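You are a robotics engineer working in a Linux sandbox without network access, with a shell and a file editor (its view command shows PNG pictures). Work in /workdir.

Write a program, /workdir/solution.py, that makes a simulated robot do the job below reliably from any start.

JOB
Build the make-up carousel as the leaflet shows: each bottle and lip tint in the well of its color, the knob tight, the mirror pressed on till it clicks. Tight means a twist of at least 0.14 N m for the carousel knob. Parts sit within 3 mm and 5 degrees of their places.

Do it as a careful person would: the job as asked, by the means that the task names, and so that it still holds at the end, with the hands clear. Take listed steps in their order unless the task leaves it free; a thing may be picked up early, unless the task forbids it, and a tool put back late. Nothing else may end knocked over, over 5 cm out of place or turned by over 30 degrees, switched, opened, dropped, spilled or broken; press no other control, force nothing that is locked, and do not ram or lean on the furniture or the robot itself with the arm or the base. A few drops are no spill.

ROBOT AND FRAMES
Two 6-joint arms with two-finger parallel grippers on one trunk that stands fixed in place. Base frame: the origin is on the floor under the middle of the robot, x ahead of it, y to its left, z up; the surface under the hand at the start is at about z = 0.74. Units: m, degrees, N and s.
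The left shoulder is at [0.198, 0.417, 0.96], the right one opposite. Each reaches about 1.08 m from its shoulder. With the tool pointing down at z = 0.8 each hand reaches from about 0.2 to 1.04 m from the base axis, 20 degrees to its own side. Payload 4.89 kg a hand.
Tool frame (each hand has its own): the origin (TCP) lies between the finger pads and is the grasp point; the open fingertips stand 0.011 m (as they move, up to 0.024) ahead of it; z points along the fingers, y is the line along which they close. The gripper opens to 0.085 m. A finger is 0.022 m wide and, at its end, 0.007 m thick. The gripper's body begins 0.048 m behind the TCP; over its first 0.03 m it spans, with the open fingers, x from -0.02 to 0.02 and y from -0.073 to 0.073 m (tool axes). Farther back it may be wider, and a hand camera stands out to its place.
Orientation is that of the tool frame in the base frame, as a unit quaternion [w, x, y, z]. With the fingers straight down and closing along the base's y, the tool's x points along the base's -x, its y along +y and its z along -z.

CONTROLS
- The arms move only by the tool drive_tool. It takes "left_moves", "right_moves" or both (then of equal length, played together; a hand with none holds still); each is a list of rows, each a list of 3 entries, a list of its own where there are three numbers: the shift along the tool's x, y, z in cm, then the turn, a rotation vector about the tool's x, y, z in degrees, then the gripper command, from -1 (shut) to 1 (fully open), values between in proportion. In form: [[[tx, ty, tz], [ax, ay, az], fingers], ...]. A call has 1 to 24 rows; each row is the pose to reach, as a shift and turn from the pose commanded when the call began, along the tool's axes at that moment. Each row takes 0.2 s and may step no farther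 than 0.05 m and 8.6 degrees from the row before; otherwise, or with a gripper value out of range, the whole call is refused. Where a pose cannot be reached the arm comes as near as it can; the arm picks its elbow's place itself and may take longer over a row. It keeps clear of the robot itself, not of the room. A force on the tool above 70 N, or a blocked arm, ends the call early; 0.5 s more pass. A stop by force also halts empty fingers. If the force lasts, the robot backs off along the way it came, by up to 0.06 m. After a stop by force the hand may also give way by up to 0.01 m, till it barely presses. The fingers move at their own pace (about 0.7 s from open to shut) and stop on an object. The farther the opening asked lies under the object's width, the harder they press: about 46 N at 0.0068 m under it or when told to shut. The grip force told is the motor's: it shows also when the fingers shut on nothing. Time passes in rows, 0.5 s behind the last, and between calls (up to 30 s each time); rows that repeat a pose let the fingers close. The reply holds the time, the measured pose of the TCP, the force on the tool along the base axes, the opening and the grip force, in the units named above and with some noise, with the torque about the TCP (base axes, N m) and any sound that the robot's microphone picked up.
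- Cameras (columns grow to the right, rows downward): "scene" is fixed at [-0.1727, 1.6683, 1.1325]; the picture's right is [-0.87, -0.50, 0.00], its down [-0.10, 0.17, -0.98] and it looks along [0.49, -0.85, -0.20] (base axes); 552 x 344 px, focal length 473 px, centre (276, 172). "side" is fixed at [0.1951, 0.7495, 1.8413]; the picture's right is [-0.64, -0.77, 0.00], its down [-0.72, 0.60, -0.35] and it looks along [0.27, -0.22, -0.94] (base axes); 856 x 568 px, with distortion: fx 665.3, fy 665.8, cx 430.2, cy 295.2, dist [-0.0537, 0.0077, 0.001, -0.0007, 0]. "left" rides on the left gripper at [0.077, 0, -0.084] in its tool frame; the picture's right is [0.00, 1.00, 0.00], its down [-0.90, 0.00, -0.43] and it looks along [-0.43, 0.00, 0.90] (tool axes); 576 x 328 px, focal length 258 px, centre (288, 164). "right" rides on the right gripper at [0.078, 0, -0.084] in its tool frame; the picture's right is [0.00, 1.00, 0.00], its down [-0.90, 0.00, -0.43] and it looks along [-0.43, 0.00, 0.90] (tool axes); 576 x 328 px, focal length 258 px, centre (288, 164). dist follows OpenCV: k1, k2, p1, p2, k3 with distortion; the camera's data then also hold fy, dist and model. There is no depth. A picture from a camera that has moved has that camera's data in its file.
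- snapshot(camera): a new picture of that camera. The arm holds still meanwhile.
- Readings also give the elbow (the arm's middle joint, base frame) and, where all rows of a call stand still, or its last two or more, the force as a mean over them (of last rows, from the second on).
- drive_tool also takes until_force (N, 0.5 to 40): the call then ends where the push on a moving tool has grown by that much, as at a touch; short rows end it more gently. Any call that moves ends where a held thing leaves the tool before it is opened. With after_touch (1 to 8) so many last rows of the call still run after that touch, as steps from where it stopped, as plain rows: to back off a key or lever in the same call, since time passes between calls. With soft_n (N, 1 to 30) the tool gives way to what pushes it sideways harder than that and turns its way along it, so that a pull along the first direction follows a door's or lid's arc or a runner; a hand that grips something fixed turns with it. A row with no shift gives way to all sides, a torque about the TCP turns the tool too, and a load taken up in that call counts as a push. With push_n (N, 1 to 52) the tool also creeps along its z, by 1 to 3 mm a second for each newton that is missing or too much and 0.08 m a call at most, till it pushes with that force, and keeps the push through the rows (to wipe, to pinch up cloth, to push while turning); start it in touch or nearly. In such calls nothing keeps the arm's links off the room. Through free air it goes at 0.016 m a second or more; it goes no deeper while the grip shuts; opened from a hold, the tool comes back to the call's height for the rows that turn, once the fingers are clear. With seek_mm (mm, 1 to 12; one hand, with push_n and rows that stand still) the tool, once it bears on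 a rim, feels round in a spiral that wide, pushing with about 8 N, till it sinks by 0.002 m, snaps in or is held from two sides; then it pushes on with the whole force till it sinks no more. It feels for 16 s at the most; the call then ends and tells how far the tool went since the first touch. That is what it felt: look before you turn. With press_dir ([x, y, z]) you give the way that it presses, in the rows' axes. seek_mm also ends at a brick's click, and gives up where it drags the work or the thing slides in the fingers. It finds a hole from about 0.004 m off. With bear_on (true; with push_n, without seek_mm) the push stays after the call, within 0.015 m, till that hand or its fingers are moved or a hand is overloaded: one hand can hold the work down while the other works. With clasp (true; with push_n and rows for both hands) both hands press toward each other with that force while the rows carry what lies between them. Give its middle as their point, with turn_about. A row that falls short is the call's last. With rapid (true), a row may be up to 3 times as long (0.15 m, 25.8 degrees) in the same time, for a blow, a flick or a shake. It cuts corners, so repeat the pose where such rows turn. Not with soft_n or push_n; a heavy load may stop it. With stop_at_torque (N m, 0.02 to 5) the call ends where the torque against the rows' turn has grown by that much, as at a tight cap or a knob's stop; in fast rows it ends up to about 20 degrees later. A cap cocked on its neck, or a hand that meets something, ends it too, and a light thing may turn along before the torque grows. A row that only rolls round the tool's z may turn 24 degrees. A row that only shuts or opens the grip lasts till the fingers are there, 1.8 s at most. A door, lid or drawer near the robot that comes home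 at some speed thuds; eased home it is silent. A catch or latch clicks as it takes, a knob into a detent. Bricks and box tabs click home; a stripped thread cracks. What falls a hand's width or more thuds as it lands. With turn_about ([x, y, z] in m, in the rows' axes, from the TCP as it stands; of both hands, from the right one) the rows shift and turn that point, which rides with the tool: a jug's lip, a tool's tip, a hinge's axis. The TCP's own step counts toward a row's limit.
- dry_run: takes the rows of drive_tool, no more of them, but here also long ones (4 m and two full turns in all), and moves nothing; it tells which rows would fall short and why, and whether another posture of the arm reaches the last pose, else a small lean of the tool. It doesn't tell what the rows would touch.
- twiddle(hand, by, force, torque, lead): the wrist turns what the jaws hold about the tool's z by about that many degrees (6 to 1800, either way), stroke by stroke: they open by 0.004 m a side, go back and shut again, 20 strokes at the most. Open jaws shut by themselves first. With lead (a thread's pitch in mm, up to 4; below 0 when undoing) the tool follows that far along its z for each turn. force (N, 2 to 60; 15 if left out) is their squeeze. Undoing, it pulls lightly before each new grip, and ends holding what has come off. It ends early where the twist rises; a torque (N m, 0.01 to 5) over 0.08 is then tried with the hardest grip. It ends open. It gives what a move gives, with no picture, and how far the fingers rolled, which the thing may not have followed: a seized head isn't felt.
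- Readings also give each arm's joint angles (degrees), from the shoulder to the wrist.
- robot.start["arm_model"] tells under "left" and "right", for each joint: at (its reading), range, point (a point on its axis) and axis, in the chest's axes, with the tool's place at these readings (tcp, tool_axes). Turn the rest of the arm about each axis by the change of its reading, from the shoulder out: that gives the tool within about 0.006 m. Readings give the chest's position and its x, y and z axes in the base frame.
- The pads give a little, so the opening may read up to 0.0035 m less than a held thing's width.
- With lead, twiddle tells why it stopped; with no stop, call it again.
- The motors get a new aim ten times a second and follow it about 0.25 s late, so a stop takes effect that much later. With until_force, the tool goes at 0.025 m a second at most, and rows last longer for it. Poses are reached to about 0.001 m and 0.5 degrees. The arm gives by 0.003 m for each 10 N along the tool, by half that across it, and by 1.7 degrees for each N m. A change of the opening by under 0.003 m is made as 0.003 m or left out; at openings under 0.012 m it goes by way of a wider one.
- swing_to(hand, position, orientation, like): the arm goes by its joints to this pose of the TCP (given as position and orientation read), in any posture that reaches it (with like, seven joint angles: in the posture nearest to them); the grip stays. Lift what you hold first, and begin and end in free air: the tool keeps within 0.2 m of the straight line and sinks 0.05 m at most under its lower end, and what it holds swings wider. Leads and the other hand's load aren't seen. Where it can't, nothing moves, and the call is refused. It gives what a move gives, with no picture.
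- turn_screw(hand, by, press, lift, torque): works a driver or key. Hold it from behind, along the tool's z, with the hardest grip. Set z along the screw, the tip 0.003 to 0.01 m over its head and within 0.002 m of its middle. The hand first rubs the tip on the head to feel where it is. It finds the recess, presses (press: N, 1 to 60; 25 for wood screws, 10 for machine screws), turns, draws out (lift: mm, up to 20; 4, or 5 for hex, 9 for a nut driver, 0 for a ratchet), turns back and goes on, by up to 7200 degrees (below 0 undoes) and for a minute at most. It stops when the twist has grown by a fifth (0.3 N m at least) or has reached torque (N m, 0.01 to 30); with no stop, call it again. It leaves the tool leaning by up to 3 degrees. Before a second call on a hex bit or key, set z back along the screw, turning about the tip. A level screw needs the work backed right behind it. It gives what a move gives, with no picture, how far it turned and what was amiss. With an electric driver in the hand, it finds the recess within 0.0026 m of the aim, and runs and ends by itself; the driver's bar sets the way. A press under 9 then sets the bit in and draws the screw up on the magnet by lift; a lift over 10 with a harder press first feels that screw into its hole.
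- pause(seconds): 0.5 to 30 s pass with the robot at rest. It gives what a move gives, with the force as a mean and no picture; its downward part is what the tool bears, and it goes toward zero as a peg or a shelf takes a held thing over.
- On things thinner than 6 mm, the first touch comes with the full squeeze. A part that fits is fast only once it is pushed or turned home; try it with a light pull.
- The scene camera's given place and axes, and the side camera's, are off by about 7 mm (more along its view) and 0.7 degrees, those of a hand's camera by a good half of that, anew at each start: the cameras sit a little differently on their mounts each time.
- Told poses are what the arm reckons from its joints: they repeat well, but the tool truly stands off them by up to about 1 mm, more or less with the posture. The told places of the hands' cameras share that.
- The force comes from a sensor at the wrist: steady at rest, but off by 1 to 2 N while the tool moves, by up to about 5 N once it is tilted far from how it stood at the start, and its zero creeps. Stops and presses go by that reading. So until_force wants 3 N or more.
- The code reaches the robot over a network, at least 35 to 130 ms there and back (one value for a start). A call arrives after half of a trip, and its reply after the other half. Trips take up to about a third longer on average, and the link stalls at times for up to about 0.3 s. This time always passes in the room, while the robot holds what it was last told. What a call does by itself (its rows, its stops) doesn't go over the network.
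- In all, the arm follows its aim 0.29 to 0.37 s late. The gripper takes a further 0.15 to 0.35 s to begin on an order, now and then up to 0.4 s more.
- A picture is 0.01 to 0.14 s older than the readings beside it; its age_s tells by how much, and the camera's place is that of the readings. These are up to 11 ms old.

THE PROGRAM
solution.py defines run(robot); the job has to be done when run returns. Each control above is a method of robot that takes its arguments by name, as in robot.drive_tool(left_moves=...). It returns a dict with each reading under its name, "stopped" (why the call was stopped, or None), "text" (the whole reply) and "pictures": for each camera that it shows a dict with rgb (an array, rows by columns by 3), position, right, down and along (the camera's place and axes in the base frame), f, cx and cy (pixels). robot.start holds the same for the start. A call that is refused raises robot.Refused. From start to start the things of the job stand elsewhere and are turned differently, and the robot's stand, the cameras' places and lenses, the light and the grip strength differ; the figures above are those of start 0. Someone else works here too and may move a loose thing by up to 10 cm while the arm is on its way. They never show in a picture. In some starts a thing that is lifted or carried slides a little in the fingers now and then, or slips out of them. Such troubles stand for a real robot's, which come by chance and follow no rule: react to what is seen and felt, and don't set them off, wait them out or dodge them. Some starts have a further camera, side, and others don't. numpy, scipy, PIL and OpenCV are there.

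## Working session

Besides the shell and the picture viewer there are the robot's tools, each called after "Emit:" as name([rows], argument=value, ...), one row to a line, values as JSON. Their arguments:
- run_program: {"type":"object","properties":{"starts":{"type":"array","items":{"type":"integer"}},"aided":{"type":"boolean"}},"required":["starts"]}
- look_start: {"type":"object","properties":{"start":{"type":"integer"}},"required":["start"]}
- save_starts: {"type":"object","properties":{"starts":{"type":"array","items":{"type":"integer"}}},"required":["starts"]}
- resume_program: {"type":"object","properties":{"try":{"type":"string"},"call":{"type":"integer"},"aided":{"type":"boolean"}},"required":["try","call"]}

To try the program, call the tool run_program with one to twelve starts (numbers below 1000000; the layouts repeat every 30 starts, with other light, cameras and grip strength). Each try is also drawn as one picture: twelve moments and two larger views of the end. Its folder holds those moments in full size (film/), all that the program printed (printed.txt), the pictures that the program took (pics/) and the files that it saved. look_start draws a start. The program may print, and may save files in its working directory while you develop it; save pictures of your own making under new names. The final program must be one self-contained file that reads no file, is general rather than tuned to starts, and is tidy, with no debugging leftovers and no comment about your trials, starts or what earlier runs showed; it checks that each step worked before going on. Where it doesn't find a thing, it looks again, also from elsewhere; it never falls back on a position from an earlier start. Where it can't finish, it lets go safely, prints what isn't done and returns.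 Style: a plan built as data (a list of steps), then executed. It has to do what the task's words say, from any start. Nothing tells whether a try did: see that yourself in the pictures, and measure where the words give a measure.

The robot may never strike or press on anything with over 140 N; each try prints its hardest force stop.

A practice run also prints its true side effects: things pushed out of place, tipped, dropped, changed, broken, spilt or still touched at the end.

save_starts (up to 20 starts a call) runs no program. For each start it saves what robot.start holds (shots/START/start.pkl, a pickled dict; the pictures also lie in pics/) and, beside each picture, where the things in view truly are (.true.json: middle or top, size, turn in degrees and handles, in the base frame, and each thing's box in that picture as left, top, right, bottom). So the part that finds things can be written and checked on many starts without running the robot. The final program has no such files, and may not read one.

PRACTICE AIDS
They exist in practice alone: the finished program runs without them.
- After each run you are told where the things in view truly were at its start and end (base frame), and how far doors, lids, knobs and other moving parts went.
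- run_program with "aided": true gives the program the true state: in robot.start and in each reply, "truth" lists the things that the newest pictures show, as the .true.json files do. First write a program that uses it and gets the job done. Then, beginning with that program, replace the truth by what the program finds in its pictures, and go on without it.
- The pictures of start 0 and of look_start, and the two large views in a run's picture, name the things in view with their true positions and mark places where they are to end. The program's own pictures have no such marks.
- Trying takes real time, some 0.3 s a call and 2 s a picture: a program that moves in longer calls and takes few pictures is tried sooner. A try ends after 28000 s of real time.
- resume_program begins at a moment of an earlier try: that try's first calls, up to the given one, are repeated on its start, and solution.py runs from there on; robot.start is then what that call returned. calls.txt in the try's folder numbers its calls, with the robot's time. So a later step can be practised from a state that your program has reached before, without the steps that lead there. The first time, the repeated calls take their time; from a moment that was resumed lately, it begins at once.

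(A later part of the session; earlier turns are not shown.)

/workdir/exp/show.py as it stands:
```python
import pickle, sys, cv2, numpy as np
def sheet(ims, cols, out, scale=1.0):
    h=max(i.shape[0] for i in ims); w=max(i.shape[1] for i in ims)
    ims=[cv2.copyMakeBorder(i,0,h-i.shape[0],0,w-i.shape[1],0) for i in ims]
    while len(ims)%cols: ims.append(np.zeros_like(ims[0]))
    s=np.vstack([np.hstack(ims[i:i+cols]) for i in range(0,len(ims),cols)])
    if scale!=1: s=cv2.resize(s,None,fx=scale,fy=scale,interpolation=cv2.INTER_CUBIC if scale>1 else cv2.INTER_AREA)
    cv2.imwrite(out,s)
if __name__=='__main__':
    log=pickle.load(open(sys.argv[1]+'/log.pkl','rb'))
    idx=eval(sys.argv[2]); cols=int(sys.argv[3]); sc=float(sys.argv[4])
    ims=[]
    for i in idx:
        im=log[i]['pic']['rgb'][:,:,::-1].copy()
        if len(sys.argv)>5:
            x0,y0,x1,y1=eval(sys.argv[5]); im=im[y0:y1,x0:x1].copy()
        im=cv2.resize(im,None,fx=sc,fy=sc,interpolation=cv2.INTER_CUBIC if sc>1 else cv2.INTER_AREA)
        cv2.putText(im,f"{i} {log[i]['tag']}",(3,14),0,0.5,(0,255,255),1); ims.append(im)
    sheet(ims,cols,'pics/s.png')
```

```bash
cd /workdir && cat src/k_work.py
```

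```text
# ---------------------------------------------------------------------------
# Taking parts and putting them in their places
# ---------------------------------------------------------------------------

TOUCH, LIGHT_TOUCH, HELD_PUSH, FINGERTIP_PUSH = 5.0, 3.5, 32.0, 52.0
STRADDLE = 16 * MM
CREEP = 1 * MM
LOOK_HEIGHT = 0.03
TOLERANCE = 3 * MM
ATTEMPTS = 10
AWKWARD = 100.0
UNMOVED = ("foot", *STANDS)
STROKES, TIGHT = 20, 0.21
WELL_PLAY = 1.0
DIPS = [np.zeros(3)] * 2 + [toward(137.5 * k) * 0.45 * k ** 0.5 * MM for k in range(1, 14)]


@dataclass(frozen=True)
class Step:
    """A part and its seat, in millimetres and degrees in the frame of its host.

    entry: the height at which its underside first meets the host; bite: how far it then goes in freely, if not
    all the way.
    yaw: its turn, if that matters; like: the part that it is to be turned like.
    finish: what is done once it is in. spare: how far above its seat it is let go.
    stretch: how widely it is moved along its x and y to find the way in.
    """
    kind: str
    host: str
    height: float
    entry: float
    at: tuple = (0.0, 0.0)
    yaw: float = None
    like: str = None
    finish: str = "leave"
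    bite: float = None
    spare: float = 0.0
    stretch: tuple = (1.0, 1.0)

    def seat(self, scene):
        host = scene.one(self.host).pose
        axes = scene.one(self.like).pose.R if self.like else host.R @ turn(z=self.yaw or 0.0)
        return Pose(host @ (np.append(self.at, self.height) * MM), axes)

    @property
    def depth(self):
        return (self.entry - self.height) * MM

    def landings(self, scene):
        seat, rise = self.seat(scene).raised(self.spare * MM), self.depth - self.spare * MM + LOOK_HEIGHT
        yaws = range(0, 180, 45) if self.like and self.finish == "press" else [0]
        return [Landing(seat @ Pose(R=turn(z=yaw)), rise, AWKWARD * (yaw > 0), 40.0 * bool(self.like)) for yaw in yaws]

    def suits(self, grasp):
        """A part to be screwed on has to be held on the tool's axis."""
        return self.finish != "screw" or (grasp.tool.axis[2] < -0.999 and np.hypot(*grasp.tool.p[:2]) < 0.1 * MM)


class Fitting:
    """The last stretch of a held part's way, from just over its host to its seat."""

    def __init__(self, step, transfer, lookout):
        self.step, self.transfer, self.lookout, self.scene = step, transfer, lookout, lookout.scene
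        self.hand, self.thing = transfer.hand, transfer.hand.load
        self.spin = step.seat(self.scene).inverse @ transfer.goal.raised(-step.spare * MM)
        self.deck = self.scene.top_deck()
        self.marks = [self.scene.one("large tier")] if step.finish == "align" else []
        self.marks += [self.deck] + ([self.scene.one("knob")] if step.host == "knob" else [])
        self.views, self.clicks = [], self.hand.clicks

    @property
    def seat(self):
        return self.step.seat(self.scene) @ self.spin

    def tool_at(self, height):
        """Where the tool is when the part is that high over its seat."""
        return self.seat.raised(height) @ self.hand.grip.inverse

    @property
    def height(self):
        return self.hand.pose.p[2] - self.tool_at(0.0).p[2]

    @property
    def hover(self):
        return self.tool_at(self.step.depth + LOOK_HEIGHT)

    def arrive(self):
        lowest = self.tool_at(self.step.spare * MM if self.hand.load else 0.0)
        if not self.hand.travel_over(lowest, self.hover.p[2] - lowest.p[2]):
            raise Setback(f"no way to the {self.step.host}")

    def withdraw(self):
        hand = self.hand
        hand.drive(straight(hand.pose, hand.pose.raised(max(0.0, self.hover.p[2] - hand.pose.p[2])), 0.02))

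    def look(self, **options):
        """Brings the load and the carousel up to date, and tells whether the carousel seems to be gone."""
        lookout = self.lookout
        self.views.append(self.hand.look())
        lookout.follow_load(self.hand, self.views[-1], **options)
        scores = [lookout.follow_host(mark, self.views, self.thing)
                  for mark in self.marks if lookout.showing(self.views, mark, SHOWN)]
        return max(scores, default=SEEN) < SEEN

    @property
    def hides_deck(self):
        return not self.lookout.showing([self.hand.sight(self.hand.pose)], self.deck, WELL_SHOWN)

    def line_up(self):
        hand = self.hand
        if self.step.host in ("foot", "knob") or self.hides_deck:
            self.views += hand.look_from_both_sides(self.deck)
            hand.move(self.hover)
        if self.look() and self.lookout.doubt_carousel():
            raise Setback("the carousel is no longer where it was")
        if hand.pose.gap(self.hover)[0] > 8 * MM:
            self.arrive()
            self.look()
        if hand.lower(self.tool_at(self.step.depth + 4 * MM), TOUCH) > SEATED:
            self.gauge()
        self.look()

    def gauge(self):
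        """Feels how low the part hangs in the fingers by setting it on the rim beside its opening."""
        hand, depth = self.hand, self.step.depth
        aside = toward(heading_of(hand.pose.R) + 90) * 4.5 * MM
        self.withdraw()
        hand.move(self.hover.moved(aside))
        if hand.lower(self.tool_at(depth - 9 * MM).moved(aside), LIGHT_TOUCH, 2 * CREEP) > SEATED:
            hand.grip = hand.pose.inverse @ self.thing.pose.raised(depth - self.height)
        hand.move(hand.pose.raised(depth + 6 * MM - self.height))

    def find_way_in(self):
        """Dips the part into its opening, a little to one side and another where it catches."""
        hand, depth = self.hand, self.step.depth
        bite, overshoot = (self.step.bite * MM, 0.0) if self.step.bite else (depth, 5 * MM)
        for count, dip in enumerate(DIPS):
            offset = self.seat.R[:, :2] @ (dip[:2] * self.step.stretch)
            hand.move(self.tool_at(depth + 2.5 * MM).moved(offset))
            left = hand.lower(self.tool_at(depth - bite - overshoot).moved(offset), LIGHT_TOUCH, CREEP) - overshoot
            if abs(left) < min(bite / 2, TOLERANCE):
                return
            self.views = []
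            if abs(self.height - depth) > 2.5 * MM or count % 5 == 2:
                self.gauge()
                if self.hides_deck:
                    self.withdraw()
                    self.line_up()
            else:
                hand.move(hand.pose.raised(5 * MM))
            self.look(trust=1.0)
        raise Setback(f"the {self.step.kind} does not go in")

    def leave(self):
        return True

    def sink(self):
        """Lowers the part to its seat, and presses it there if it stops short."""
        hand, spare = self.hand, self.step.spare * MM
        goal = hand.pose.raised(spare - self.height)
        if self.height > spare + 8 * MM:
            hand.lower(goal.raised(4 * MM), TOUCH)
        hand.lower(goal.raised(0.0 if spare else -5 * MM), LIGHT_TOUCH, CREEP)
        if self.height > spare + SEATED:
            hand.press_down(goal, HELD_PUSH)
        return True

    def align(self):
        """Turns the small tier like the large one by the part that is held in its well."""
        hand, tier = self.hand, self.scene.one(self.step.host)
        error = turn_of(self.scene.one("large tier").pose.R @ tier.pose.R.T)[2]
        if abs(error) > 2.5:
            start, reach = hand.pose, np.clip(error + WELL_PLAY * np.sign(error), -15, 15)
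            hand.drive([start.turned(turn(z=angle), tier.pose.p) for angle in np.linspace(0, reach, 10)[1:]], until_force=4.0)
            turned = turn_of(hand.pose.R @ start.R.T)[2]
            self.scene.relocate(tier, tier.pose @ Pose(R=turn(z=turned - np.clip(turned, -WELL_PLAY, WELL_PLAY))))
        return True

    def push(self):
        """Starts a tight part on the post and sends it home with the fingertips."""
        self.sink()
        self.let_go()
        return self.push_home()

    def press(self):
        """Presses the part onto its pin, and tells whether it has clicked."""
        self.hand.lower(self.tool_at(-3 * MM), LIGHT_TOUCH, CREEP)
        if self.hand.press_down(self.tool_at(-2 * MM), HELD_PUSH) < 2 * MM and self.hand.clicks == self.clicks:
            raise Setback(f"the {self.step.kind} has missed its pin")
        return self.hand.clicks > self.clicks

    def push_home(self):
        """Pushes on the part's top with the fingertips, which straddle the post if it is on that."""
        hand, opening = self.hand, STRADDLE if self.step.host == "foot" else 0.0
        for _ in range(4):
            tool = Planner(hand, self.thing).push(self.seat, opening, self.step.depth + LOOK_HEIGHT)
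            if tool is None:
                break
            hand.grip = tool.inverse @ self.seat
            hand.jaws(opening)
            if not hand.travel_over(tool, self.step.depth + LOOK_HEIGHT):
                continue
            hand.lower(tool.raised(-3 * MM), TOUCH)
            hand.press_down(tool.raised(-3 * MM), FINGERTIP_PUSH)
            self.thing.pose = hand.pose @ hand.grip
            self.withdraw()
            return self.step.finish != "press" or hand.clicks > self.clicks
        return False

    def screw(self):
        """Runs the knob down its thread stroke by stroke and tightens it."""
        hand = self.hand
        hand.lower(self.tool_at(SEATED), 3.0, CREEP)
        hand.load, self.thing.pose = None, self.seat
        for _ in range(STROKES):
            if hand.roll_left < 60:
                self.regrip()
            pace = ROW_ROLL if self.height > 2 * MM else 15.0
            if hand.roll(hand.roll_left, pace, push_n=3, stop_at_torque=0.08)["stopped"] and self.tighten():
                return True
        return False

    def regrip(self):
        """Takes a new hold with the wrist rolled back, and tells the twist felt with open fingers."""
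        hand = self.hand
        held, back = hand.pose, hand.roll_left - 2 * ROLL_LIMIT
        hand.jaws(self.transfer.release)
        hand.roll(back, ROW_ROLL)
        hand.drive([held @ Pose(R=turn(z=back))] * 2)
        idle = hand.twist
        hand.grasp(self.thing, self.transfer.grasp.width)
        return idle

    def tighten(self):
        """Turns on in small steps while the twist grows, bearing down so that the foot stays; tells if it is tight."""
        hand, idle = self.hand, self.regrip()
        for count in range(16):
            hand.roll(3.0, 3.0, push_n=15)
            twist = hand.twist - idle
            if twist > TIGHT or twist < 0.01 * (count - 2):
                break
        hand.drive([hand.pose] * 4, push_n=1)
        if twist > TIGHT:
            print(f"The {self.step.kind} is tight at {twist:.2f} N m.")
        return twist > TIGHT

    def take_again(self):
        """Takes a new hold of the part where it has stayed."""
        hand = self.hand
        hand.grip = self.transfer.grasp.tool.inverse
        self.arrive()
        hand.lower(self.tool_at(self.thing.pose.p[2] - self.seat.p[2]), TOUCH)
        hand.grasp(self.thing, self.transfer.grasp.width)
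        hand.load = self.thing

    def let_go(self):
        self.hand.load = None
        self.hand.jaws(self.transfer.release)
        self.withdraw()

    def carry_out(self, *actions):
        """Does these and then the step's finish, lets go, and tells whether the finish was felt to work."""
        done = False
        try:
            for action in actions:
                action()
            done = getattr(self, self.step.finish)()
        except Setback:
            if self.hand.load and not self.hand.is_empty:
                self.withdraw()
                raise
        self.let_go()
        return done

    def send_home(self, is_down):
        """Works once more on a part that leans, or has stayed high, or has not been felt to hold."""
        if is_down or self.step.finish == "screw":
            return self.carry_out(self.take_again)
        if self.step.host in ("foot", "knob"):
            return self.push_home()
        return self.carry_out(self.take_again, self.withdraw, self.line_up, self.find_way_in)

    def complete(self):
        """Puts the part in and makes sure by pictures that it sits; one that has stayed high is sent home again."""
        thing, lookout = self.thing, self.lookout
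        self.arrive()
        done = self.carry_out(self.line_up, self.find_way_in)
        for tries_left in (2, 1, 0):
            drop = np.clip(thing.pose.p[2] - self.seat.p[2], 0.0, self.step.depth)
            thing.host, thing.pose = self.scene.one(self.step.host), self.seat.raised(drop)
            seen = lookout.find_on_seat(self.hand, thing, drop)
            height, thing.pose = seen.pose.p[2] - self.seat.p[2], self.seat
            if seen.score < SEEN or flat_distance(seen.pose.p, self.seat.p) > TOLERANCE:
                return lookout.find_off_seat(thing, seen, done and drop < self.step.spare * MM + TOLERANCE)
            if thing.kind in LARGE_PARTS:
                thing.pose = Pose(self.seat.p, turn_onto(seen.pose.axis, UP) @ seen.pose.R)
            is_down = done and height < (SEATED if tries_left else TOLERANCE)
            if is_down and (seen.pose.tilt < 2.5 or not tries_left):
                return None
            if tries_left:
                thing.pose = thing.pose.raised(height)
                done = self.send_home(is_down)
        raise Failure(f"the {thing.kind} does not go home")


class Builder:
    def __init__(self, robot):
        self.robot, self.scene = robot, Scene()
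        self.hands = left, right = [Hand(robot, side, self.scene) for side in ("left", "right")]
        left.partner, right.partner = right, left
        self.lookout = Lookout(self.scene, self.hands)
        self.transfer, self.moved_aside = None, []

    def direct(self, step, thing, without=(), limit=np.inf):
        """The best transfer straight to the seat, sparing the second hand where the first does well."""
        options = []
        for hand in self.hands:
            if not options or options[0].cost > 25:
                options += filter(None, [Planner(hand, thing, without).transfer(step.landings(self.scene), step.suits)])
        return min((option for option in options if option.cost < limit), default=None,
                   key=lambda option: option.cost + 15 * (not option.hand.camera.calibrated))

    def detours(self, thing):
        """Transfers to free spots on the tray."""
        for hand in self.hands:
            planner = Planner(hand, thing)
            yield from itertools.islice(filter(None, map(planner.transfer, planner.rests())), 4)

    def moves(self, step, thing):
        """What may be moved to get the thing to its seat, the surest first: each with its transfer, and whether that
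        ends on the seat."""
        detours, seat = [], step.seat(self.scene)
        for limit in (np.inf,) if thing in self.moved_aside else (AWKWARD, np.inf):
            for transfer in itertools.islice(iter(lambda: self.direct(step, thing, (), limit), None), ATTEMPTS):
                yield thing, transfer, True
            detours = detours or list(self.detours(thing))
            for transfer in detours:
                if self.direct(step, Thing(thing.kind, self.scene.at_rest(transfer.goal)), [thing], limit):
                    yield thing, transfer, False
        neighbours = sorted((other for other in self.scene.loose()
                             if other not in (thing, *self.moved_aside) and other.kind not in UNMOVED),
                            key=lambda other: min(flat_distance(other.middle, thing.middle),
                                                  flat_distance(other.middle, seat.p) - 0.07))[:3]
        for count, other in enumerate(neighbours):
            if self.direct(step, thing, neighbours[:count + 1]):
                yield from ((other, transfer, False) for transfer in self.detours(other))
        yield from ((thing, transfer, False) for transfer in detours)
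        yield from ((other, transfer, False) for other in neighbours for transfer in self.detours(other))

    def attempt(self, step):
        """Moves one part, and tells whether that has brought the step's part to its seat."""
        scene, lookout = self.scene, self.lookout
        lookout.find(step.kind)
        thing = min(scene.loose(step.kind),
                    key=lambda each: (flat_distance(each.middle, scene.one("foot").pose.p) > SHAPES["large tier"].radius,
                                      each.pose.tilt > 2, flat_distance(each.middle, self.hands[0].arm.base)))
        if thing.pose.tilt > 2 or thing.score < DOUBTFUL or thing.kind in ("bearing", "knob"):
            lookout.inspect(thing)
        for mover, transfer, ends_on_seat in self.moves(step, thing):
            if self.approach(transfer):
                self.take(mover, transfer)
                if ends_on_seat:
                    Fitting(step, transfer, lookout).complete()
                elif self.set_down(transfer.goal):
                    self.moved_aside.append(mover)
                else:
                    raise Setback(f"no way to set the {mover.kind} down")
                return ends_on_seat
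        raise Failure(f"there is no way to take the {thing.kind}")

    def approach(self, transfer):
        """Brings the open hand over the place where it is to grasp, if there is a way."""
        hand, tool = transfer.hand, transfer.source @ transfer.grasp.tool
        self.lookout.calibrate(hand)
        hand.asked = transfer.opening
        return hand.travel_over(tool, HOVER)

    def take(self, thing, transfer):
        hand, grasp, lookout = transfer.hand, transfer.grasp, self.lookout
        self.transfer, thing.pose = transfer, transfer.source
        views = [hand.look(), *hand.look_from_both_sides(thing)]
        lookout.confirm(thing, views)
        for other in lookout.audit(views, thing):
            raise Setback(f"the {other.kind} is no longer where it was")
        tool = thing.pose @ grasp.tool
        hand.move(tool.raised(HOVER))
        if hand.lower(tool.raised(2 * MM), TOUCH + 2) > 2 * MM:
            hand.shunned.append(tool)
            lookout.lose(thing)
            raise Setback(f"something is in the way of the {thing.kind}")
        views.append(hand.look())
        lookout.confirm(thing, views)
        transfer.source = thing.pose
        is_flat = (thing.pose @ thing.shape.cloud)[:, 2].max() < self.scene.ground(thing.middle) + 6 * MM
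        hand.move((thing.pose @ grasp.tool).raised(-MM * is_flat))
        off = (thing.pose @ grasp.tool).inverse @ hand.pose.p
        try:
            hand.grasp(thing, grasp.width)
        except Setback:
            lookout.lose(thing)
            raise
        hand.load, hand.grip = thing, Pose(-off * [1, 0, 1]) @ grasp.tool.inverse
        hand.move(hand.pose.raised(0.025), step=0.01)
        lookout.follow_load(hand, hand.look())

    def let_go(self, rise):
        hand = self.transfer.hand
        hand.load = None
        hand.jaws(max(hand.asked, self.transfer.release))
        hand.drive(straight(hand.pose, hand.pose.raised(rise), 0.02))

    def set_down(self, pose):
        """Leaves the load in that pose on what bears it there, if there is a way."""
        hand = self.transfer.hand
        thing, tool = hand.load, pose @ hand.grip.inverse
        if not hand.travel_over(tool, 0.04):
            return False
        hand.lower(tool.raised(4 * MM), TOUCH)
        hand.lower(tool.raised(-5 * MM), 3.0, CREEP)
        self.let_go(HOVER)
        thing.pose = self.scene.at_rest(pose)
        return True

    def put_back(self):
        """Lays the load where it was taken from, or else in the same way on a free spot of the tray."""
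        hand, source = self.transfer.hand, self.transfer.source
        thing, planner = hand.load, Planner(hand, hand.load)
        spots = itertools.product(self.scene.free_spots(thing, hand.arm.base, 6), range(0, 360, 45))
        for pose in [source] + [self.scene.on_ground(thing.shape, Pose(spot, turn(z=yaw) @ source.R))
                                for spot, yaw in spots]:
            tool = pose @ hand.grip.inverse
            if (hand.can_take(tool)
                    and planner.room_cost(tool, self.transfer.grasp.width, self.transfer.opening, HOVER) < np.inf):
                self.transfer.release = self.transfer.opening
                if self.set_down(pose):
                    return self.lookout.lose(thing)
        raise Failure(f"there is no room to put the {thing.kind} down")

    def recover(self):
        """Gets the working hand empty and clear after a setback."""
        if self.transfer:
            hand = self.transfer.hand
            for _ in range(3):
                with contextlib.suppress(Setback):
                    if hand.load and not hand.is_empty:
                        self.put_back()
            if hand.load and not hand.is_empty:
                raise Failure(f"the {hand.load.kind} cannot be put down")
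            if hand.load:
                self.lookout.lose(hand.load)
            self.let_go(0.03)
            self.transfer = None

    def clear_hands(self):
        with contextlib.suppress(Setback, Failure):
            self.recover()
            for hand in self.hands:
                hand.park()

    def survey(self):
        for tries_left in (2, 1, 0):
            try:
                return self.lookout.survey()
            except Setback as setback:
                if not tries_left:
                    raise
                print(f"Looking again: {setback}.")

    def perform(self, step):
        self.moved_aside.clear()
        for hand in self.hands:
            hand.shunned.clear()
        for _ in range(ATTEMPTS):
            try:
                done = self.attempt(step)
                self.transfer = None
                if done:
                    return
            except Setback as setback:
                print(f"Trying again: {setback}.")
                self.recover()
        raise Failure(f"the {step.kind} could not be put in its place")
```

```bash
cd /workdir && cat src/j_look.py
```

```text
# ---------------------------------------------------------------------------
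# Looking over the table
# ---------------------------------------------------------------------------

FIXTURES = ["cup"] * 4 + ["peg"]
GONE, SEEN, DOUBTFUL, CLEAR_GAIN = 0.2, 0.4, 0.58, 0.04
NEAR_SPINS, ALL_SPINS = range(-12, 13, 2), range(0, 360, 3)

# A load's freedom in a fit: in mm along and in degrees about the pads' level axis, their line of closing, and up.
CENTRED, SWUNG, SLID = ((0.1, 1, 0.2), (0.1, 0.1, 2)), ((1, 1, 0.2), (1, 5, 2)), ((1, 1, 1), (0.1, 1, 2))

# Places ahead of the robot at which to look for the tray.
TABLE_LOOKS = [(0.55, 0.45), (0.55, 0.0), (0.5, 0.8), (0.55, -0.3), (0.85, 0.3)]
# Looks at the tray: where, in shares of its half sizes, from how far, and the tool's lean.
TRAY_LOOKS = ([(x, -0.12, 0.35, -20) for x in (0.82, 0.27, -0.27, -0.82)]
              + [(x, -0.38, 0.33, 0) for x in (-0.55, 0.0, 0.55, 1.0)])
BORDER_LOOKS = ([(x, 0.8, 0.3, -20) for x in (1.1, 0.55, 0.0, -0.55, -1.1)]
                + [(x, -1.0, 0.3, -25) for x in (-1.1, -0.55, 0.0, 0.55, 1.1)])
# Looks at one place: the change of heading, the tool's lean and the distance.
CALIBRATION_LOOKS = [(0, -20, 0.32), (0, 25, 0.19), (70, 15, 0.2), (0, -20, 0.19), (-70, 15, 0.2), (-100, -10, 0.24)]
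CLOSE_LOOKS = [(65, 10, 0.19), (0, -20, 0.19), (-65, 10, 0.19)]
AREA_LOOKS = [(70, -5, 0.3), (0, -20, 0.3), (-70, -5, 0.3)]


class Lookout:
    """Keeps the scene true to what the hands' cameras show."""

    def __init__(self, scene, hands):
        self.scene, self.hands = scene, hands
        self.last_seen = {}
        self.doubts = collections.Counter()
        self.carousel_in_doubt = False

    def looks_at(self, hand, target, looks):
        outward = bearing_of(target - hand.arm.base)
        views = [hand.view(target, distance, outward + side, lean) for side, lean, distance in looks]
        return [view for view in views if view]

    def looks_over_tray(self, hand, looks):
        tray, half = self.scene.tray, self.scene.tray_half
        views = [hand.view(tray @ np.array([x * half[0], y * half[1], 0.0]), distance, bearing_of(tray.R[:, 1]), lean)
                 for x, y, distance, lean in looks]
        return [view for view in views if view]

    def lay_out(self, views):
        """Puts the tray and the leaflet into the scene and tells whether the whole tray was seen."""
        found = find_tray(views, self.scene.level)
        if found:
            self.scene.set_tray(*found[:2])
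            self.scene.set_leaflet(*find_leaflet(self.scene, views))
        return bool(found) and found[2]

    def survey(self):
        """Finds the tray and all on it, and calibrates the first hand's camera on the way."""
        scene, hand, wide = self.scene, self.hands[0], []
        scene.things, hand.camera.error, self.last_seen, self.carousel_in_doubt = [], Pose(), {}, False
        for x, y in TABLE_LOOKS:
            wide += filter(None, [hand.view(np.array([x, y, scene.level]), 0.56, 0, -20)])
            if len(wide) > 1 and self.lay_out(wide):
                break
            if len(wide) == 2 and scene.tray_half.any():
                wide += self.looks_over_tray(hand, [(0.5, 0, 0.56, -20), (-0.5, 0, 0.56, -20)])
                if self.lay_out(wide):
                    break
        if not scene.tray_half.any():
            raise Setback("the tray is nowhere to be seen")
        views = self.looks_over_tray(hand, TRAY_LOOKS)
        scene.things = search(scene, views, LARGE_PARTS, [], least=0.2)
        if not scene.things:
            raise Setback("neither the foot nor a tier is on the tray")
        self.fit_mount(scene.things, views, search=8)
        views += self.calibration_views(hand)
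        self.find_mount(views)
        self.lay_out(wide + views)
        for kinds in (["divider"] * 4, None, FIXTURES):
            scene.things += search(scene, views, kinds or scene.missing(), scene.things)
        self.fit_mount(self.landmarks(), views)
        hand.camera.calibrated = True
        if scene.missing():
            self.sweep(hand, BORDER_LOOKS, views)

    def calibration_views(self, hand):
        target = min(self.scene.large_parts(), key=lambda thing: abs(flat_distance(thing.pose.p, hand.arm.base) - 0.6))
        return self.looks_at(hand, target.pose.p + UP * 0.012, CALIBRATION_LOOKS)

    def fit_mount(self, things, views, search=0):
        """Fits the things and the way the camera sits on the hand together."""
        ties = [Tie(thing.pose, (8, 8, 1), (0.1, 0.1, 8)) for thing in things]
        fit(things, ties, views, self.scene.besides(*things), search, mount_tie=Tie(Pose(), [4] * 3, [0.5] * 3))

    def landmarks(self):
        return [thing for thing in self.scene.things if thing.kind in KIT and not thing.shape.shiny]

    def find_mount(self, views):
        """Fits the way a camera sits on its hand from several depths and keeps the best, unless a large part has moved."""
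        camera, things, trials = views[0].device, self.scene.things, []
        large, start, poses = self.scene.large_parts(), camera.error, self.scene.poses()
        for depth in np.arange(-15, 16, 5) * MM:
            camera.error = Pose([*start.p[:2], depth], start.R)
            self.fit_mount(large, views, search=14)
            merit = sum(agreement(thing, views, things)[0] for thing in self.landmarks())
            trials.append((merit, camera.error, self.scene.poses()))
            self.scene.restore(poses)
        _, camera.error, best = max(trials, key=lambda trial: trial[0])
        self.scene.restore(best)
        moved = [thing for thing in large if self.doubts[thing.kind] < 2
                 and any(agreement(thing, [view], things)[0] < GONE for view in self.showing(views, thing, 0.6))]
        if moved:
            camera.error = start
            self.scene.restore(poses)
            for thing in moved:
                self.doubt(thing)
            raise Setback(f"the {moved[0].kind} is no longer where it was")

    def calibrate(self, hand):
        if not hand.camera.calibrated:
            views, poses = self.calibration_views(hand), self.scene.poses()
            self.find_mount(views)
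            self.fit_mount(self.landmarks(), views)
            self.scene.restore(poses)
            hand.camera.calibrated = True

    def sweep(self, hand, looks, earlier=()):
        self.take_stock([*earlier, *self.looks_over_tray(hand, looks)])

    def take_stock(self, views, region=None):
        """Strikes off what is gone, and looks for what is missing: on the table, then on the large parts."""
        scene = self.scene
        self.audit(views)
        for deck in [None, *scene.large_parts()]:
            if scene.missing() and views and (deck is None or len(self.showing(views, deck, 0.2)) > 1):
                scene.things += search(scene, views, scene.missing(), scene.things, region, FOUND, deck)

    def nearest_hand(self, point):
        """The hand that sees best there; one with a calibrated camera if it is near enough."""
        return min(self.hands, key=lambda hand: max(flat_distance(point, hand.arm.base), 0.6)
                   + 0.45 * (not hand.camera.calibrated))

    def lose(self, thing, place=None):
        self.scene.things.remove(thing)
        self.last_seen[thing.kind] = thing.middle if place is None else place

    def doubt(self, thing):
        """Has a thing looked for before the next attempt."""
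        self.doubts[thing.kind] += 1
        if thing.host or thing.kind == "foot":
            self.carousel_in_doubt = True
        else:
            self.lose(thing)

    def showing(self, views, thing, share):
        """The views in which more than that share of the thing's edges should be seen."""
        return [view for view in views if outline(
            view, thing, [other.placed for other in self.scene.besides(thing, view.load)], 6.0).share > share]

    def audit(self, views, spared=None):
        """Strikes off the loose parts that the views show to be gone, and tells which."""
        gone = []
        for thing in self.scene.loose():
            if thing is not spared and thing.kind != "foot" and self.doubts[thing.kind] < 2:
                showing, others = self.showing(views, thing, 0.6), self.scene.besides(thing)
                if showing and shifted(thing, showing, others, shift_grid(3, 1.5, [0])).score < GONE:
                    self.doubt(thing)
                    gone.append(thing)
        return gone

    def look_around(self, place):
        """Brings all that lies round a place up to date."""
        place = np.append(place[:2], self.scene.level)
        hand = self.nearest_hand(place)
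        self.calibrate(hand)
        self.take_stock(self.looks_at(hand, place, AREA_LOOKS), (place, (0.2, 0.2)))

    def find(self, kind):
        """Looks for lost parts where they were last seen, and for this kind also over the tray and all round it."""
        scene = self.scene
        if self.carousel_in_doubt:
            self.find_carousel()
        while self.last_seen:
            lost, place = self.last_seen.popitem()
            if lost in scene.missing():
                self.look_around(place)
        for looks in (TRAY_LOOKS, BORDER_LOOKS):
            if not scene.loose(kind):
                self.sweep(self.hands[0], looks)
        if not scene.loose(kind):
            raise Setback(f"the {kind} is nowhere to be seen")

    def inspect(self, thing):
        """Finds out from close by just how a thing lies."""
        hand = self.nearest_hand(thing.middle)
        self.calibrate(hand)
        views = self.looks_at(hand, thing.middle, CLOSE_LOOKS)
        others = self.scene.besides(thing)
        best = best_of(thing.kind, [thing.pose], views, others)
        if views and best.score < SURE:
            rivals = search(self.scene, views, [thing.kind], others, (thing.middle, (0.03, 0.03)), SEEN)
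            best = max([best, *rivals[:1]], key=by_score)
        if views:
            self.accept(thing, best)

    def confirm(self, thing, views):
        """Corrects a resting thing's place by fresh views."""
        self.accept(thing, best_of(thing.kind, [thing.pose], views, self.scene.besides(thing)))

    def accept(self, thing, seen):
        if seen.score < SEEN:
            self.lose(thing)
            raise Setback(f"the {thing.kind} is no longer where it was")
        thing.pose, thing.score = seen.pose, seen.score

    def find_on_seat(self, hand, thing, drop):
        """A part that was let go that high over its seat, as pictures show it: from here, and in doubt from close by."""
        seen = self.find_below(thing, drop, [hand.look(), *hand.look_from_both_sides(thing)])
        if seen.score < FOUND or thing.pose.raised(-drop).gap(seen.pose)[0] > SEATED:
            seen = self.find_below(thing, drop, self.looks_at(hand, thing.middle - UP * drop / 2, CLOSE_LOOKS)) or seen
        return seen

    def find_below(self, thing, drop, views):
        if not views:
            return None
        others, deck = self.scene.besides(thing), self.scene.top_deck()
        if deck is not thing:
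            self.follow_host(deck, views)
        poses = [thing.pose.raised(height - drop) for height in np.arange(0, drop + 0.012, 0.016)]
        poses.append(best_spin(Thing(thing.kind, poses[0]), views[-1:], others, ALL_SPINS).pose)
        return best_of(thing.kind, poses, views, others)

    def find_off_seat(self, thing, seen, was_felt_home):
        """Looks for a part that does not show on its seat; one that was felt there and is nowhere else counts as seated."""
        if seen.score > SEEN:
            thing.host, thing.pose = None, seen.pose
        else:
            self.lose(thing)
            self.look_around(self.last_seen.pop(thing.kind))
            if was_felt_home and thing.kind in self.scene.missing():
                self.scene.things.append(thing)
                return
        raise Setback(f"the {thing.kind} is not on its seat")

    def doubt_carousel(self):
        """Has the carousel looked for before the next attempt, unless it has twice turned out to be in its place."""
        self.carousel_in_doubt = self.doubts["foot"] < 2
        return self.carousel_in_doubt

    def find_carousel(self):
        scene, deck = self.scene, self.scene.top_deck()
        hand = self.nearest_hand(deck.pose.p)
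        views, others = self.looks_at(hand, deck.pose.p, AREA_LOOKS), scene.besides(*scene.carousel())
        turned = [Thing(deck.kind, deck.pose @ Pose(R=turn(z=spin))) for spin in range(0, int(deck.shape.symmetry) or 1, 10)]
        seen = max((shifted(each, views, others, shift_grid(120, 4, [0])) for each in turned), key=by_score)
        seen = best_of(deck.kind, [seen.pose], views, others)
        self.doubts["foot"] += deck.pose.gap(seen.pose)[0] < 0.01
        if seen.score < SEEN:
            raise Setback("the carousel is nowhere to be seen")
        scene.relocate(deck, seen.pose)
        self.carousel_in_doubt = False

    def follow_host(self, host, views, load=None):
        """Corrects the place of a part of the carousel, and with it that of the others."""
        others = self.scene.besides(host, load)
        seen = fitted_upright(host, views, others)
        for spins, enough in ((NEAR_SPINS, 1.0), (ALL_SPINS, SURE)):
            if seen.score < enough and host.shape.symmetry:
                turned = fitted_upright(best_spin(seen, views[-2:], others, spins), views, others)
                if turned.score > max(seen.score + CLEAR_GAIN, FOUND):
                    seen = turned
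        if seen.score > SEEN:
            self.scene.relocate(host, seen.pose)
        return seen.score

    def follow_load(self, hand, view, trust=1.3):
        """Corrects the load's place in the fingers: as they have centred it, which is trusted more, or as it has
        swung or slid."""
        load, others, level = hand.load, self.scene.besides(hand.load), turn(z=heading_of(hand.pose.R))
        if not self.showing([view], load, SHOWN):
            return 0.0
        pads = Pose(hand.pose.p, turn_onto(level[:, 1], hand.pose.R[:, 1]) @ level)
        held = best_spin(load, [view], others, NEAR_SPINS).pose
        guesses, trials = [(held, CENTRED, 3, trust), (held, SWUNG, 10, 1.0)], []
        if hand.slides():
            guesses.append((likeliest(load.kind, map(held.moved, hand.slides()), [view], others).pose, SLID, 3, 0.95))
        for pose, freedom, reach, weight in guesses:
            seen = Thing(load.kind, pose)
            fit([seen], [Tie(pose, *freedom, pads)], [view], others, search=reach)
            seen.score = agreement(seen, [view], others)[0]
            trials.append((seen.score * weight * (freedom is CENTRED or seen.score > FOUND), seen))
        seen = max(trials, key=lambda trial: trial[0])[1]
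        hand.grip, load.pose, hand.last_down = hand.pose.inverse @ seen.pose, seen.pose, -hand.pose.R[2]
        return seen.score
```

```bash
cd /workdir && cat exp/dev.py && cat lg && cat exp/plan.py && cat exp/lib.py && cat exp/sub.py
```

```text
# ======================= dev harness (not part of the solution) =======================
import pickle, json, os, time, traceback, glob, sys
DEV = json.load(open('/workdir/dev.json'))
WALL = {}; LOGF = None; T0 = time.time()
def say(*a):
    builtins.print(*a, file=LOGF, flush=True)
import builtins
print = lambda *a: say('  >', *a)
def mm(v, n=1): return np.round(np.asarray(v, float) * 1000, n).tolist()
class Spy:
    def __init__(s, robot, n=0):
        s.r, s.n, s.start, s.Refused, s.truth, s.t = robot, n, robot.start, robot.Refused, None, 0
    def __getattr__(s, name):
        f = getattr(s.r, name)
        def g(**k):
            s.n += 1
            t0 = time.time(); rep = f(**k); WALL[name] = WALL.get(name, 0) + time.time() - t0
            s.t = rep.get('time_s', s.t)
            if rep.get('truth'): s.truth = rep['truth']
            opts = {a: b for a, b in k.items() if 'moves' not in a and a != 'press_dir'}
            side = 'right' if 'right_moves' in k or k.get('hand') == 'right' else 'left'
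            if name == 'dry_run' and 'fall short' in rep['text']: say('    #%d dry' % s.n, rep['text'][:130])
            if name not in ('snapshot', 'dry_run') and (opts or rep.get('stopped') or abs(rep[side + '_contact_force'][2]) > 9 or 'sound' in rep['text']):
                txt = [l for l in rep['text'].split('\n') if not l.startswith(('left_', 'right_', 'chest', 'time_s', 'truth')) and 'joints allow' not in l]
                say('    #%d %s %s z=%.1f F=%s w=%.1f | %s' % (s.n, name[:5], opts, rep[side + '_position'][2] * 1e3, rep[side + '_contact_force'], rep[side + '_width'] * 1e3, ' '.join(txt).replace('the force on the tool changed by as much as was asked; the commanded pose now lies on the row\'s line, as far along as the tool got', 'TOUCH').replace(' (left hand)', '')[:DEV.get('text', 160)]))
            return rep
        return g
def plain(P): return None if P is None else (P.p, P.R)
def state_of(b):
    T = b.scene.things; ix = lambda t: T.index(t) if t in T else None
    return dict(things=[(t.kind, plain(t.pose), t.score, ix(t.host)) for t in T], tray=(plain(b.scene.tray), b.scene.tray_half), leaflet=b.scene.leaflet.data,
                hands=[((plain(h.camera.given), plain(h.camera.error)), h.camera.tray_colour, h.camera.calibrated, h.asked, ix(h.load), plain(h.grip), plain(h.pose), h.opening) for h in b.hands], seen=b.lookout.last_seen)
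def restore(b, S):
    sc = b.scene; sc.things = [Thing(k, Pose(*p), s) for k, p, s, h in S['things']]
    for t, (k, p, s, h) in zip(sc.things, S['things']): t.host = None if h is None else sc.things[h]
    sc.set_tray(Pose(*S['tray'][0]), S['tray'][1]); sc.leaflet = KDTree(S['leaflet']); b.lookout.last_seen = S['seen']
    for h, (m, c, cal, asked, load, grip, pose, w) in zip(b.hands, S['hands']):
        h.camera.given, h.camera.error, h.camera.tray_colour, h.camera.calibrated, h.asked = Pose(*m[0]), Pose(*m[1]), c, cal, asked
        h.load, h.grip = None if load is None else sc.things[load], grip and Pose(*grip)
def traced(cls, name, after):
    f = getattr(cls, name)
    def g(self, *a, **k):
        fin = after(self, *a, **k)
        try: r = f(self, *a, **k)
        except Setback as e: say('  !', name, e); raise
        fin(r); return r
    setattr(cls, name, g)
def delta(frame, a, b): return '%s %s' % (mm(frame.R.T @ (b.p - a.p), 2), np.round(frame.R.T @ turn_of(b.R @ a.R.T), 1).tolist())
def t_accept(self, thing, seen):
    say('  seen', thing.kind, '%.2f' % seen.score, delta(B.cur.pose, thing.pose, seen.pose), 't%.0f' % seen.pose.tilt); return lambda r: 0
def t_host(self, host, views, *a, **k):
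    p = host.pose; return lambda r: say('  host', host.kind, np.round(r, 2), delta(B.cur.pose, p, host.pose))
def t_load(self, hand, *a, **k):
    g = hand.grip; return lambda r: say('  load p%d' % B.shots, np.round(r, 2), delta(Pose(), g, hand.grip), 'w%.1f' % (hand.opening * 1e3), true_error(hand.load))
NAMES = {'carousel foot': 'foot', 'turntable bearing': 'bearing', 'large carousel tier': 'large tier', 'carousel divider': 'divider', 'carousel spacer': 'spacer', 'small carousel tier': 'small tier'}
def kind_of(n): return NAMES.get(n) or n.split()[0] + (' bottle' if 'lacquer' in n else ' tint' if 'tint' in n else '')
def true_error(thing):
    T = B.robot.truth; T = T['things'] if isinstance(T, dict) else T or []
    T = [t for t in T if kind_of(t['name']) == thing.kind]
    if not T: return ''
    t = min(T, key=lambda t: np.linalg.norm(t['centre'] - thing.middle))
    return 'TRUE %s t%.0f/%.0f' % (mm(t['centre'] - thing.middle, 0), t['tilt'], thing.pose.tilt)
def t_take(self, thing, tr):
    g = tr.grasp; B.cur = tr.hand
    say('  take #%d' % B.robot.n, thing.kind, tr.hand.side, 'c%.0f lean %.0f world %.0f/%.0f tip %s gap %.0f' % (tr.cost, -np.degrees(np.arctan2(g.tool.R[2, 0], -g.tool.R[2, 2])), 180 - (tr.source @ g.tool).tilt, 180 - (tr.goal @ g.tool).tilt, mm(g.tool @ (UP * tip_reach(g.width)), 0), (tr.opening - g.width) * 500)); return lambda r: 0
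def t_look(self):
    def fin(v):
        B.cur = self; B.shots += 1
        pickle.dump(dict(state_of(B), side=self.side, call=B.robot.n, truth=B.robot.truth), open('st/%03d.pkl' % B.shots, 'wb')); say('  pic', B.shots) if DEV.get('pics') else 0
    return fin
def checkpoint(b, i):
    b.hands[0].read(b.robot.pause(seconds=0.5))
    pickle.dump(dict(state_of(b), call=b.robot.n), open('cp%02d.pkl' % i, 'wb'))
    say('CP %d call %d t=%.0f cpu=%.0f pic=%d' % (i, b.robot.n, b.robot.t, time.process_time(), b.shots), PLAN[i].kind if i < len(PLAN) else '')
def t_perform(self, step):
    i = [k for k, s in enumerate(PLAN) if s is step][0]
    if i > DEV.get('until', 99): raise KeyboardInterrupt
    if i != DEV.get('step'): checkpoint(self, i)
    return lambda r: 0
_run, _init = run, Builder.__init__
def b_init(self, robot):
    global B
    if DEV.get('resume'): robot.start = dict(robot.start, pictures=pickle.load(open('/workdir/runs/%s/start.pkl' % DEV['resume'], 'rb')))
    pickle.dump(robot.start['pictures'], open('start.pkl', 'wb'))
    _init(self, robot); B = self; self.cur, self.shots = self.hands[0], 0
    if DEV.get('resume'):
        S = pickle.load(open('/workdir/runs/%s/cp%02d.pkl' % (DEV['resume'], DEV['step']), 'rb')); restore(self, S); robot.n = S['call']
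        self.lookout.survey = lambda: None
    perform, done = self.perform, PLAN[:DEV.get('step', 0)] + [PLAN[i] for i in DEV.get('skip', [])]
    self.perform = lambda step: None if any(step is s for s in done) else perform(step)
Builder.__init__ = b_init
for c, n, f in ((Lookout, 'accept', t_accept), (Lookout, 'follow_host', t_host), (Lookout, 'follow_load', t_load), (Builder, 'take', t_take), (Hand, 'look', t_look), (Builder, 'perform', t_perform)):
    traced(c, n, f)
FIT = []
def t_fitting(self, *a):
    def fin(r): FIT[:] = [self]
    return fin
def t_height(label):
    def after(self, *a, **k):
        def fin(r):
            if FIT and FIT[0].hand is self and self.grip is not None and flat_distance(self.pose.p, FIT[0].seat.p) < 0.12:
                say('  > %s h=%s left=%s tw=%s' % (label, mm(FIT[0].height), mm(r) if isinstance(r, float) else '', self.twist))
        return fin
    return after
def t_gauge(self):
    g = self.hand.grip; return lambda r: say('  > gauge', delta(Pose(), g, self.hand.grip))
def t_seated(self, hand, thing, drop):
    seat = thing.pose.raised(-drop); return lambda seen: say('  > seated', thing.kind, round(seen.score, 2), mm(seen.pose.p - seat.p), 't%.1f' % seen.pose.tilt, 'drop', mm(drop), 'clicks', hand.clicks)
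def t_align(self):
    say('  > align', round(turn_of(self.scene.one('large tier').pose.R @ self.scene.one('small tier').pose.R.T)[2], 1)); return lambda r: 0
def t_grasp(self, thing, width):
    return lambda r: 0
for c, n, f in ((Fitting, '__init__', t_fitting), (Hand, 'lower', t_height('lower')), (Hand, 'press_down', t_height('pressed')), (Hand, 'roll', t_height('roll')), (Fitting, 'gauge', t_gauge), (Lookout, 'find_on_seat', t_seated), (Fitting, 'align', t_align)):
    traced(c, n, f)
_arrive, _seat = Fitting.arrive, Step.seat
DROPS = {}
def d_arrive(self):
    i = [k for k, s in enumerate(PLAN) if s is self.step][0]; hand = self.hand
    if i in DROPS and hand.load:
        share = DROPS.pop(i); hand.partner.park(); path = hand.route(self.hover)
        if path:
            k = min(len(path) - 1, int(share * len(path))); hand.drive(path[:k - 3]) if k > 3 else 0
            rows = path[max(0, k - 3):k + 4]; rows += rows[-1:] * 2
            kw = hand.rows(rows); j = min(k, 3)
            for r in list(kw.values())[0][j:]: r[2] = float(min(1, 2 * (hand.opening + 0.012) / FULL_OPENING - 1))
            hand.read(hand.robot.drive_tool(**kw)); say('  DROP', hand.load.kind, '%d/%d' % (k, len(path)), mm(hand.load.middle, 0))
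            load, hand.load = hand.load, None; hand.jaws(0.0); hand.load, hand.has_lost_hold = load, True
            raise Setback('forced drop of ' + load.kind)
    _arrive(self)
Fitting.arrive = d_arrive
def d_seat(self, scene):
    P = _seat(self, scene)
    return P @ Pose(R=turn(z=DEV.get('twist', 0))) if self.kind == 'small tier' else P
Step.seat = d_seat
def run(robot):
    rng = np.random.default_rng(int(abs(sum(robot.start['right_position']) * 1e4)) + int(np.sum(robot.start['pictures']['left']['rgb'][::50, ::50])))
    for group in DEV.get('drops', []): DROPS[int(rng.choice(group))] = rng.uniform(0.1, 0.9)
    global LOGF
    LOGF = open('log.txt', 'w'); os.makedirs('st', exist_ok=True)
    try: _run(Spy(robot))
    except KeyboardInterrupt: pass
    except Exception: say(traceback.format_exc()[-400:] if not isinstance(sys.exception(), Setback) else ''); builtins.print('EXC', traceback.format_exc()[-60:])
    builtins.print(open('log.txt').read().count('CP '), 'CPs', [l.strip()[2:] for l in open('log.txt') if 'Trying' in l or 'Stopping' in l][-4:])
    import resource; say('MB', resource.getrusage(0).ru_maxrss >> 10)
    say('END t=%.0f cpu=%.0f wall=%.0f' % (B.robot.t, time.process_time(), time.time() - T0), {k: round(v) for k, v in WALL.items()})
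#!/bin/sh
# usage: lg [run prefix] -> compact log
cat $(ls -d /workdir/runs/${1}* | tail -1)/log.txt | sed "s/np.float64(\([0-9.]\{4\}\)[0-9]*)/\1/; s/{'until_force': /uf/; s/} z/ z/; s/, /,/g; s/stopped in row/r/; s/-0\.0,/0,/g; s/-0\.0\]/0]/g; s/\b0\.0\b/0/g; s/^ *//; s/ drive / /" | grep -v pause | cut -c1-${2:-220}
# planner timing on saved states: plan.py run cp step [topple kinds]
from lib import *
def show(tr):
    g=tr.grasp
    return '%s c%.0f/%.0f world %.0f/%.0f tip %s gaps %.0f/%.0f goal t%.0f'%(tr.hand.side,tr.cost,g.cost,np.degrees(np.arccos(np.clip(-(tr.source@g.tool).axis[2],-1,1))),np.degrees(np.arccos(np.clip(-(tr.goal@g.tool).axis[2],-1,1))),mm(g.tool@(UP*tip_reach(g.width)),0),(tr.opening-g.width)*500,(tr.release-g.width)*500,tr.goal.tilt)
def simulate(b,step,log):
    for k in range(5):
        t0=time.time(); th=min(b.scene.loose(step.kind),key=lambda e:(e.pose.tilt<2 if k else 0,flat_distance(e.pose.p,b.hands[0].arm.base)))
        if getattr(b,'first',None) and b.first.kind==step.kind and b.first.host is None: th=b.first
        for o,tr,fin in b.moves(step,th):
            if fin:
                log.append((tr.cost,time.time()-t0,'%s t%.0f: %s %.1fs'%(th.kind,th.pose.tilt,show(tr),time.time()-t0))); th.pose=tr.goal.raised(-step.spare*MM); th.host=b.scene.one(step.host); b.moved_aside.clear(); return True
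            log.append((999,time.time()-t0,'STAGE %s t%.0f: %s %.1fs'%(o.kind,o.pose.tilt,show(tr),time.time()-t0))); o.pose=b.scene.at_rest(tr.goal); b.moved_aside.append(o); break
        else:
            log.append((999,time.time()-t0,'NONE %s t%.0f %.1fs'%(th.kind,th.pose.tilt,time.time()-t0))); break
    th.pose=step.seat(b.scene); th.host=b.scene.one(step.host); return False
if __name__=='__main__':
    for run in sys.argv[1].split(','):
        b=builder_at(run,'cp00'); log=[]; t0=time.time()
        for step in PLAN:
            if b.scene.loose(step.kind): simulate(b,step,log)
        print(run,'%.0fs'%(time.time()-t0)); print('\n'.join(' '+l for c,t,l in log if c>=float(sys.argv[2]) or t>8))
import pickle,sys,glob,json,time
for f in sorted(glob.glob('/workdir/src/*.py')): exec(compile(open(f).read(),f,'exec'))
from show import sheet
class FakeRobot:
    class Refused(Exception): pass
    def __init__(s,n): s.start=pickle.load(open(f'/workdir/shots/{n%30}/start.pkl','rb'))
def truth(s): return json.load(open(f'/workdir/shots/{s%30}/pics/000_scene.true.json'))['things']
def runlog(s): return pickle.load(open(sorted(glob.glob(f'/workdir/runs/0*_start{s}/log.pkl'))[-1],'rb'))
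def views_of(log,mounts=None):
    mounts=mounts or {'left':Pose(),'right':Pose()}; V=[]
    for l in log:
        v=View(l['pic'],Camera(mounts[l['cam']]),Pose(l['p'],l['R']),l['w']); v.tag=l['tag']; v.cam=l['cam']; v.raw=l['pic']['rgb']; V.append(v)
    return V
def pic_log(run):
    out=[]
    for f in sorted(glob.glob(run+'/pics/*.png')):
        n,cam=f.split('/')[-1][:-4].split('_')
        if n=='000' or cam not in('left','right'): continue
        pic=json.load(open(f[:-4]+'.json')); pic['rgb']=cv2.imread(f)[:,:,::-1].copy()
        ax=Rotation.from_matrix(np.array([pic['right'],pic['down'],pic['along']]).T).as_matrix()
        tool=Pose(pic['position'],ax)@CAMERA_ON_TOOL.inverse
        out.append(dict(cam=cam,pic=pic,p=tool.p,R=tool.R,w=0.085,tag=''))
    return out
def survey_log(s):
    run=sorted(glob.glob(f'/workdir/runs/00[78]_start{s}'))[-1]; L=pic_log(run)
    k=0
    for l in L:
        if l['pic']['position'][2]>1.22: l['tag']='wide'
        else: l['tag']='survey' if k<8 else 'calib'; k+=1
    return L
STARTS=[0,2,4,5,6,7,8,9,10,12,13,15,16,17,25]
def scene_of(V):
    sc=Scene(); sc.set_tray(*find_tray([v for v in V if v.cam=='left'],sc.level)[:2]); sc.set_leaflet(*find_leaflet(sc,[v for v in V if v.cam=='left'])); return sc
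def ortho(V,frame,half,pitch,z=0.0):
    g=level_grid(frame.raised(z),half,pitch); acc=np.zeros(g.shape); W=np.zeros(g.shape[:2])
    for v in V:
        px=v.project(g); w=v.contains(px)*(sample(v.uncovered(),px)>0.99)*unit(v.camera.p-g)[...,2]**60+1e-30
        b=w>W; acc[b]=sample(v.raw.astype(np.float32),px)[b]; W[b]=w[b]
    return acc[::-1,:,::-1].astype(np.uint8).copy()
NAMES={'carousel foot':'foot','turntable bearing':'bearing','large carousel tier':'large tier','carousel divider':'divider','carousel spacer':'spacer','small carousel tier':'small tier'}
def kind_of(n): return NAMES.get(n) or n.split()[0]+(' bottle' if 'lacquer' in n else ' tint')
def true_things(T,upright=True):
    out=[]
    for t in T:
        k=kind_of(t['name'])
        if upright and t['tilt']>2: continue
        out.append(Thing(k,Pose([*t['centre'][:2],t['foot_top_z'][0]],turn(z=t['yaw']))))
    return out
def overlay(v,things,S=2,colour=(0,255,0)):
    im=cv2.resize(v.raw[:,:,::-1],None,fx=S,fy=S,interpolation=cv2.INTER_CUBIC)
    for t in things:
        e=outline(v,t,[o.placed for o in things if o is not t])
        for p in (e.pixels+0.5)*S-0.5: cv2.circle(im,(int(p[0]*16),int(p[1]*16)),12,colour,-1,cv2.LINE_AA,4)
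    return im
def calibrated(s):
    p,R,T=pickle.load(open('/workdir/pics/cal.pkl','rb'))[s]
    V=views_of(survey_log(s),{'left':Pose(p,R),'right':Pose()})
    return V,[Thing(k,Pose(a,b)) for k,a,b in T]
def detected(s):
    p,R,T=pickle.load(open(f'/workdir/pics/det{s}.pkl','rb'))
    V=views_of(survey_log(s),{'left':Pose(p,R),'right':Pose()})
    return V,[Thing(k,Pose(a,b),c) for k,a,b,c in T]
def crop(v,t,others=(),S=None,size=150,draw=True,pad=1.3):
    c=v.project(t.middle); half=pad*v.focal*t.shape.extent/(v.camera.inverse@t.middle)[2]; S=size/2/half
    M=np.array([[S,0,(half-c[0])*S],[0,S,(half-c[1])*S]])
    im=cv2.warpAffine((255*(v.raw[:,:,::-1]/255.)**0.8).astype(np.uint8),M,(size,size),flags=cv2.INTER_CUBIC)
    if draw:
        e=outline(v,t,[o.placed for o in others if o is not t])
        for p in e.pixels@M[:,:2].T+M[:,2]: cv2.circle(im,(int(p[0]*16),int(p[1]*16)),12,(0,255,0),-1,cv2.LINE_AA,4)
    return im
def crops(V,t,T=(),n=4,**k):
    ok=[v for v in V if v.contains(v.project(t.middle),12) and (v.camera.inverse@t.middle)[2]>0 and outline(v,t).share>0.6]
    ok=sorted(ok,key=lambda v:np.linalg.norm(v.camera.p-t.middle))[:n]
    ims=[crop(v,t,T,**k) for v in ok]; sz=k.get('size',150)
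    return ims+[np.zeros((sz,sz,3),np.uint8)]*(n-len(ims))
def mm(v,n=1): return np.round(np.asarray(v,float)*1000,n).tolist()
def builder_at(run,name):
    """A Builder without a robot, in a saved state."""
    run=sorted(glob.glob('/workdir/runs/'+run+'*'))[0]; S=pickle.load(open(f'{run}/{name}.pkl','rb'))
    b=Builder(FakeRobot(int(run.split('start')[-1]))); sc=b.scene
    sc.things=[Thing(k,Pose(*p),s) for k,p,s,h in S['things']]
    for t,x in zip(sc.things,S['things']): t.host=None if x[3] is None else sc.things[x[3]]
    sc.set_tray(Pose(*S['tray'][0]),S['tray'][1]); sc.leaflet=KDTree(S['leaflet'])
    for h,(m,c,cal,asked,load,grip,pose,w) in zip(b.hands,S['hands']):
        h.camera.given,h.camera.error,h.camera.tray_colour,h.camera.calibrated,h.asked=Pose(*m[0]),Pose(*m[1]),c,cal,asked
        h.load,h.grip,h.pose,h.opening=None if load is None else sc.things[load],grip and Pose(*grip),Pose(*pose),w
    return b
def sub(p,*pairs):
    s=open(p).read()
    for a,b in pairs:
        assert a in s,(p,a[:70])
        s=s.replace(a,b)
    open(p,'w').write(s)
```

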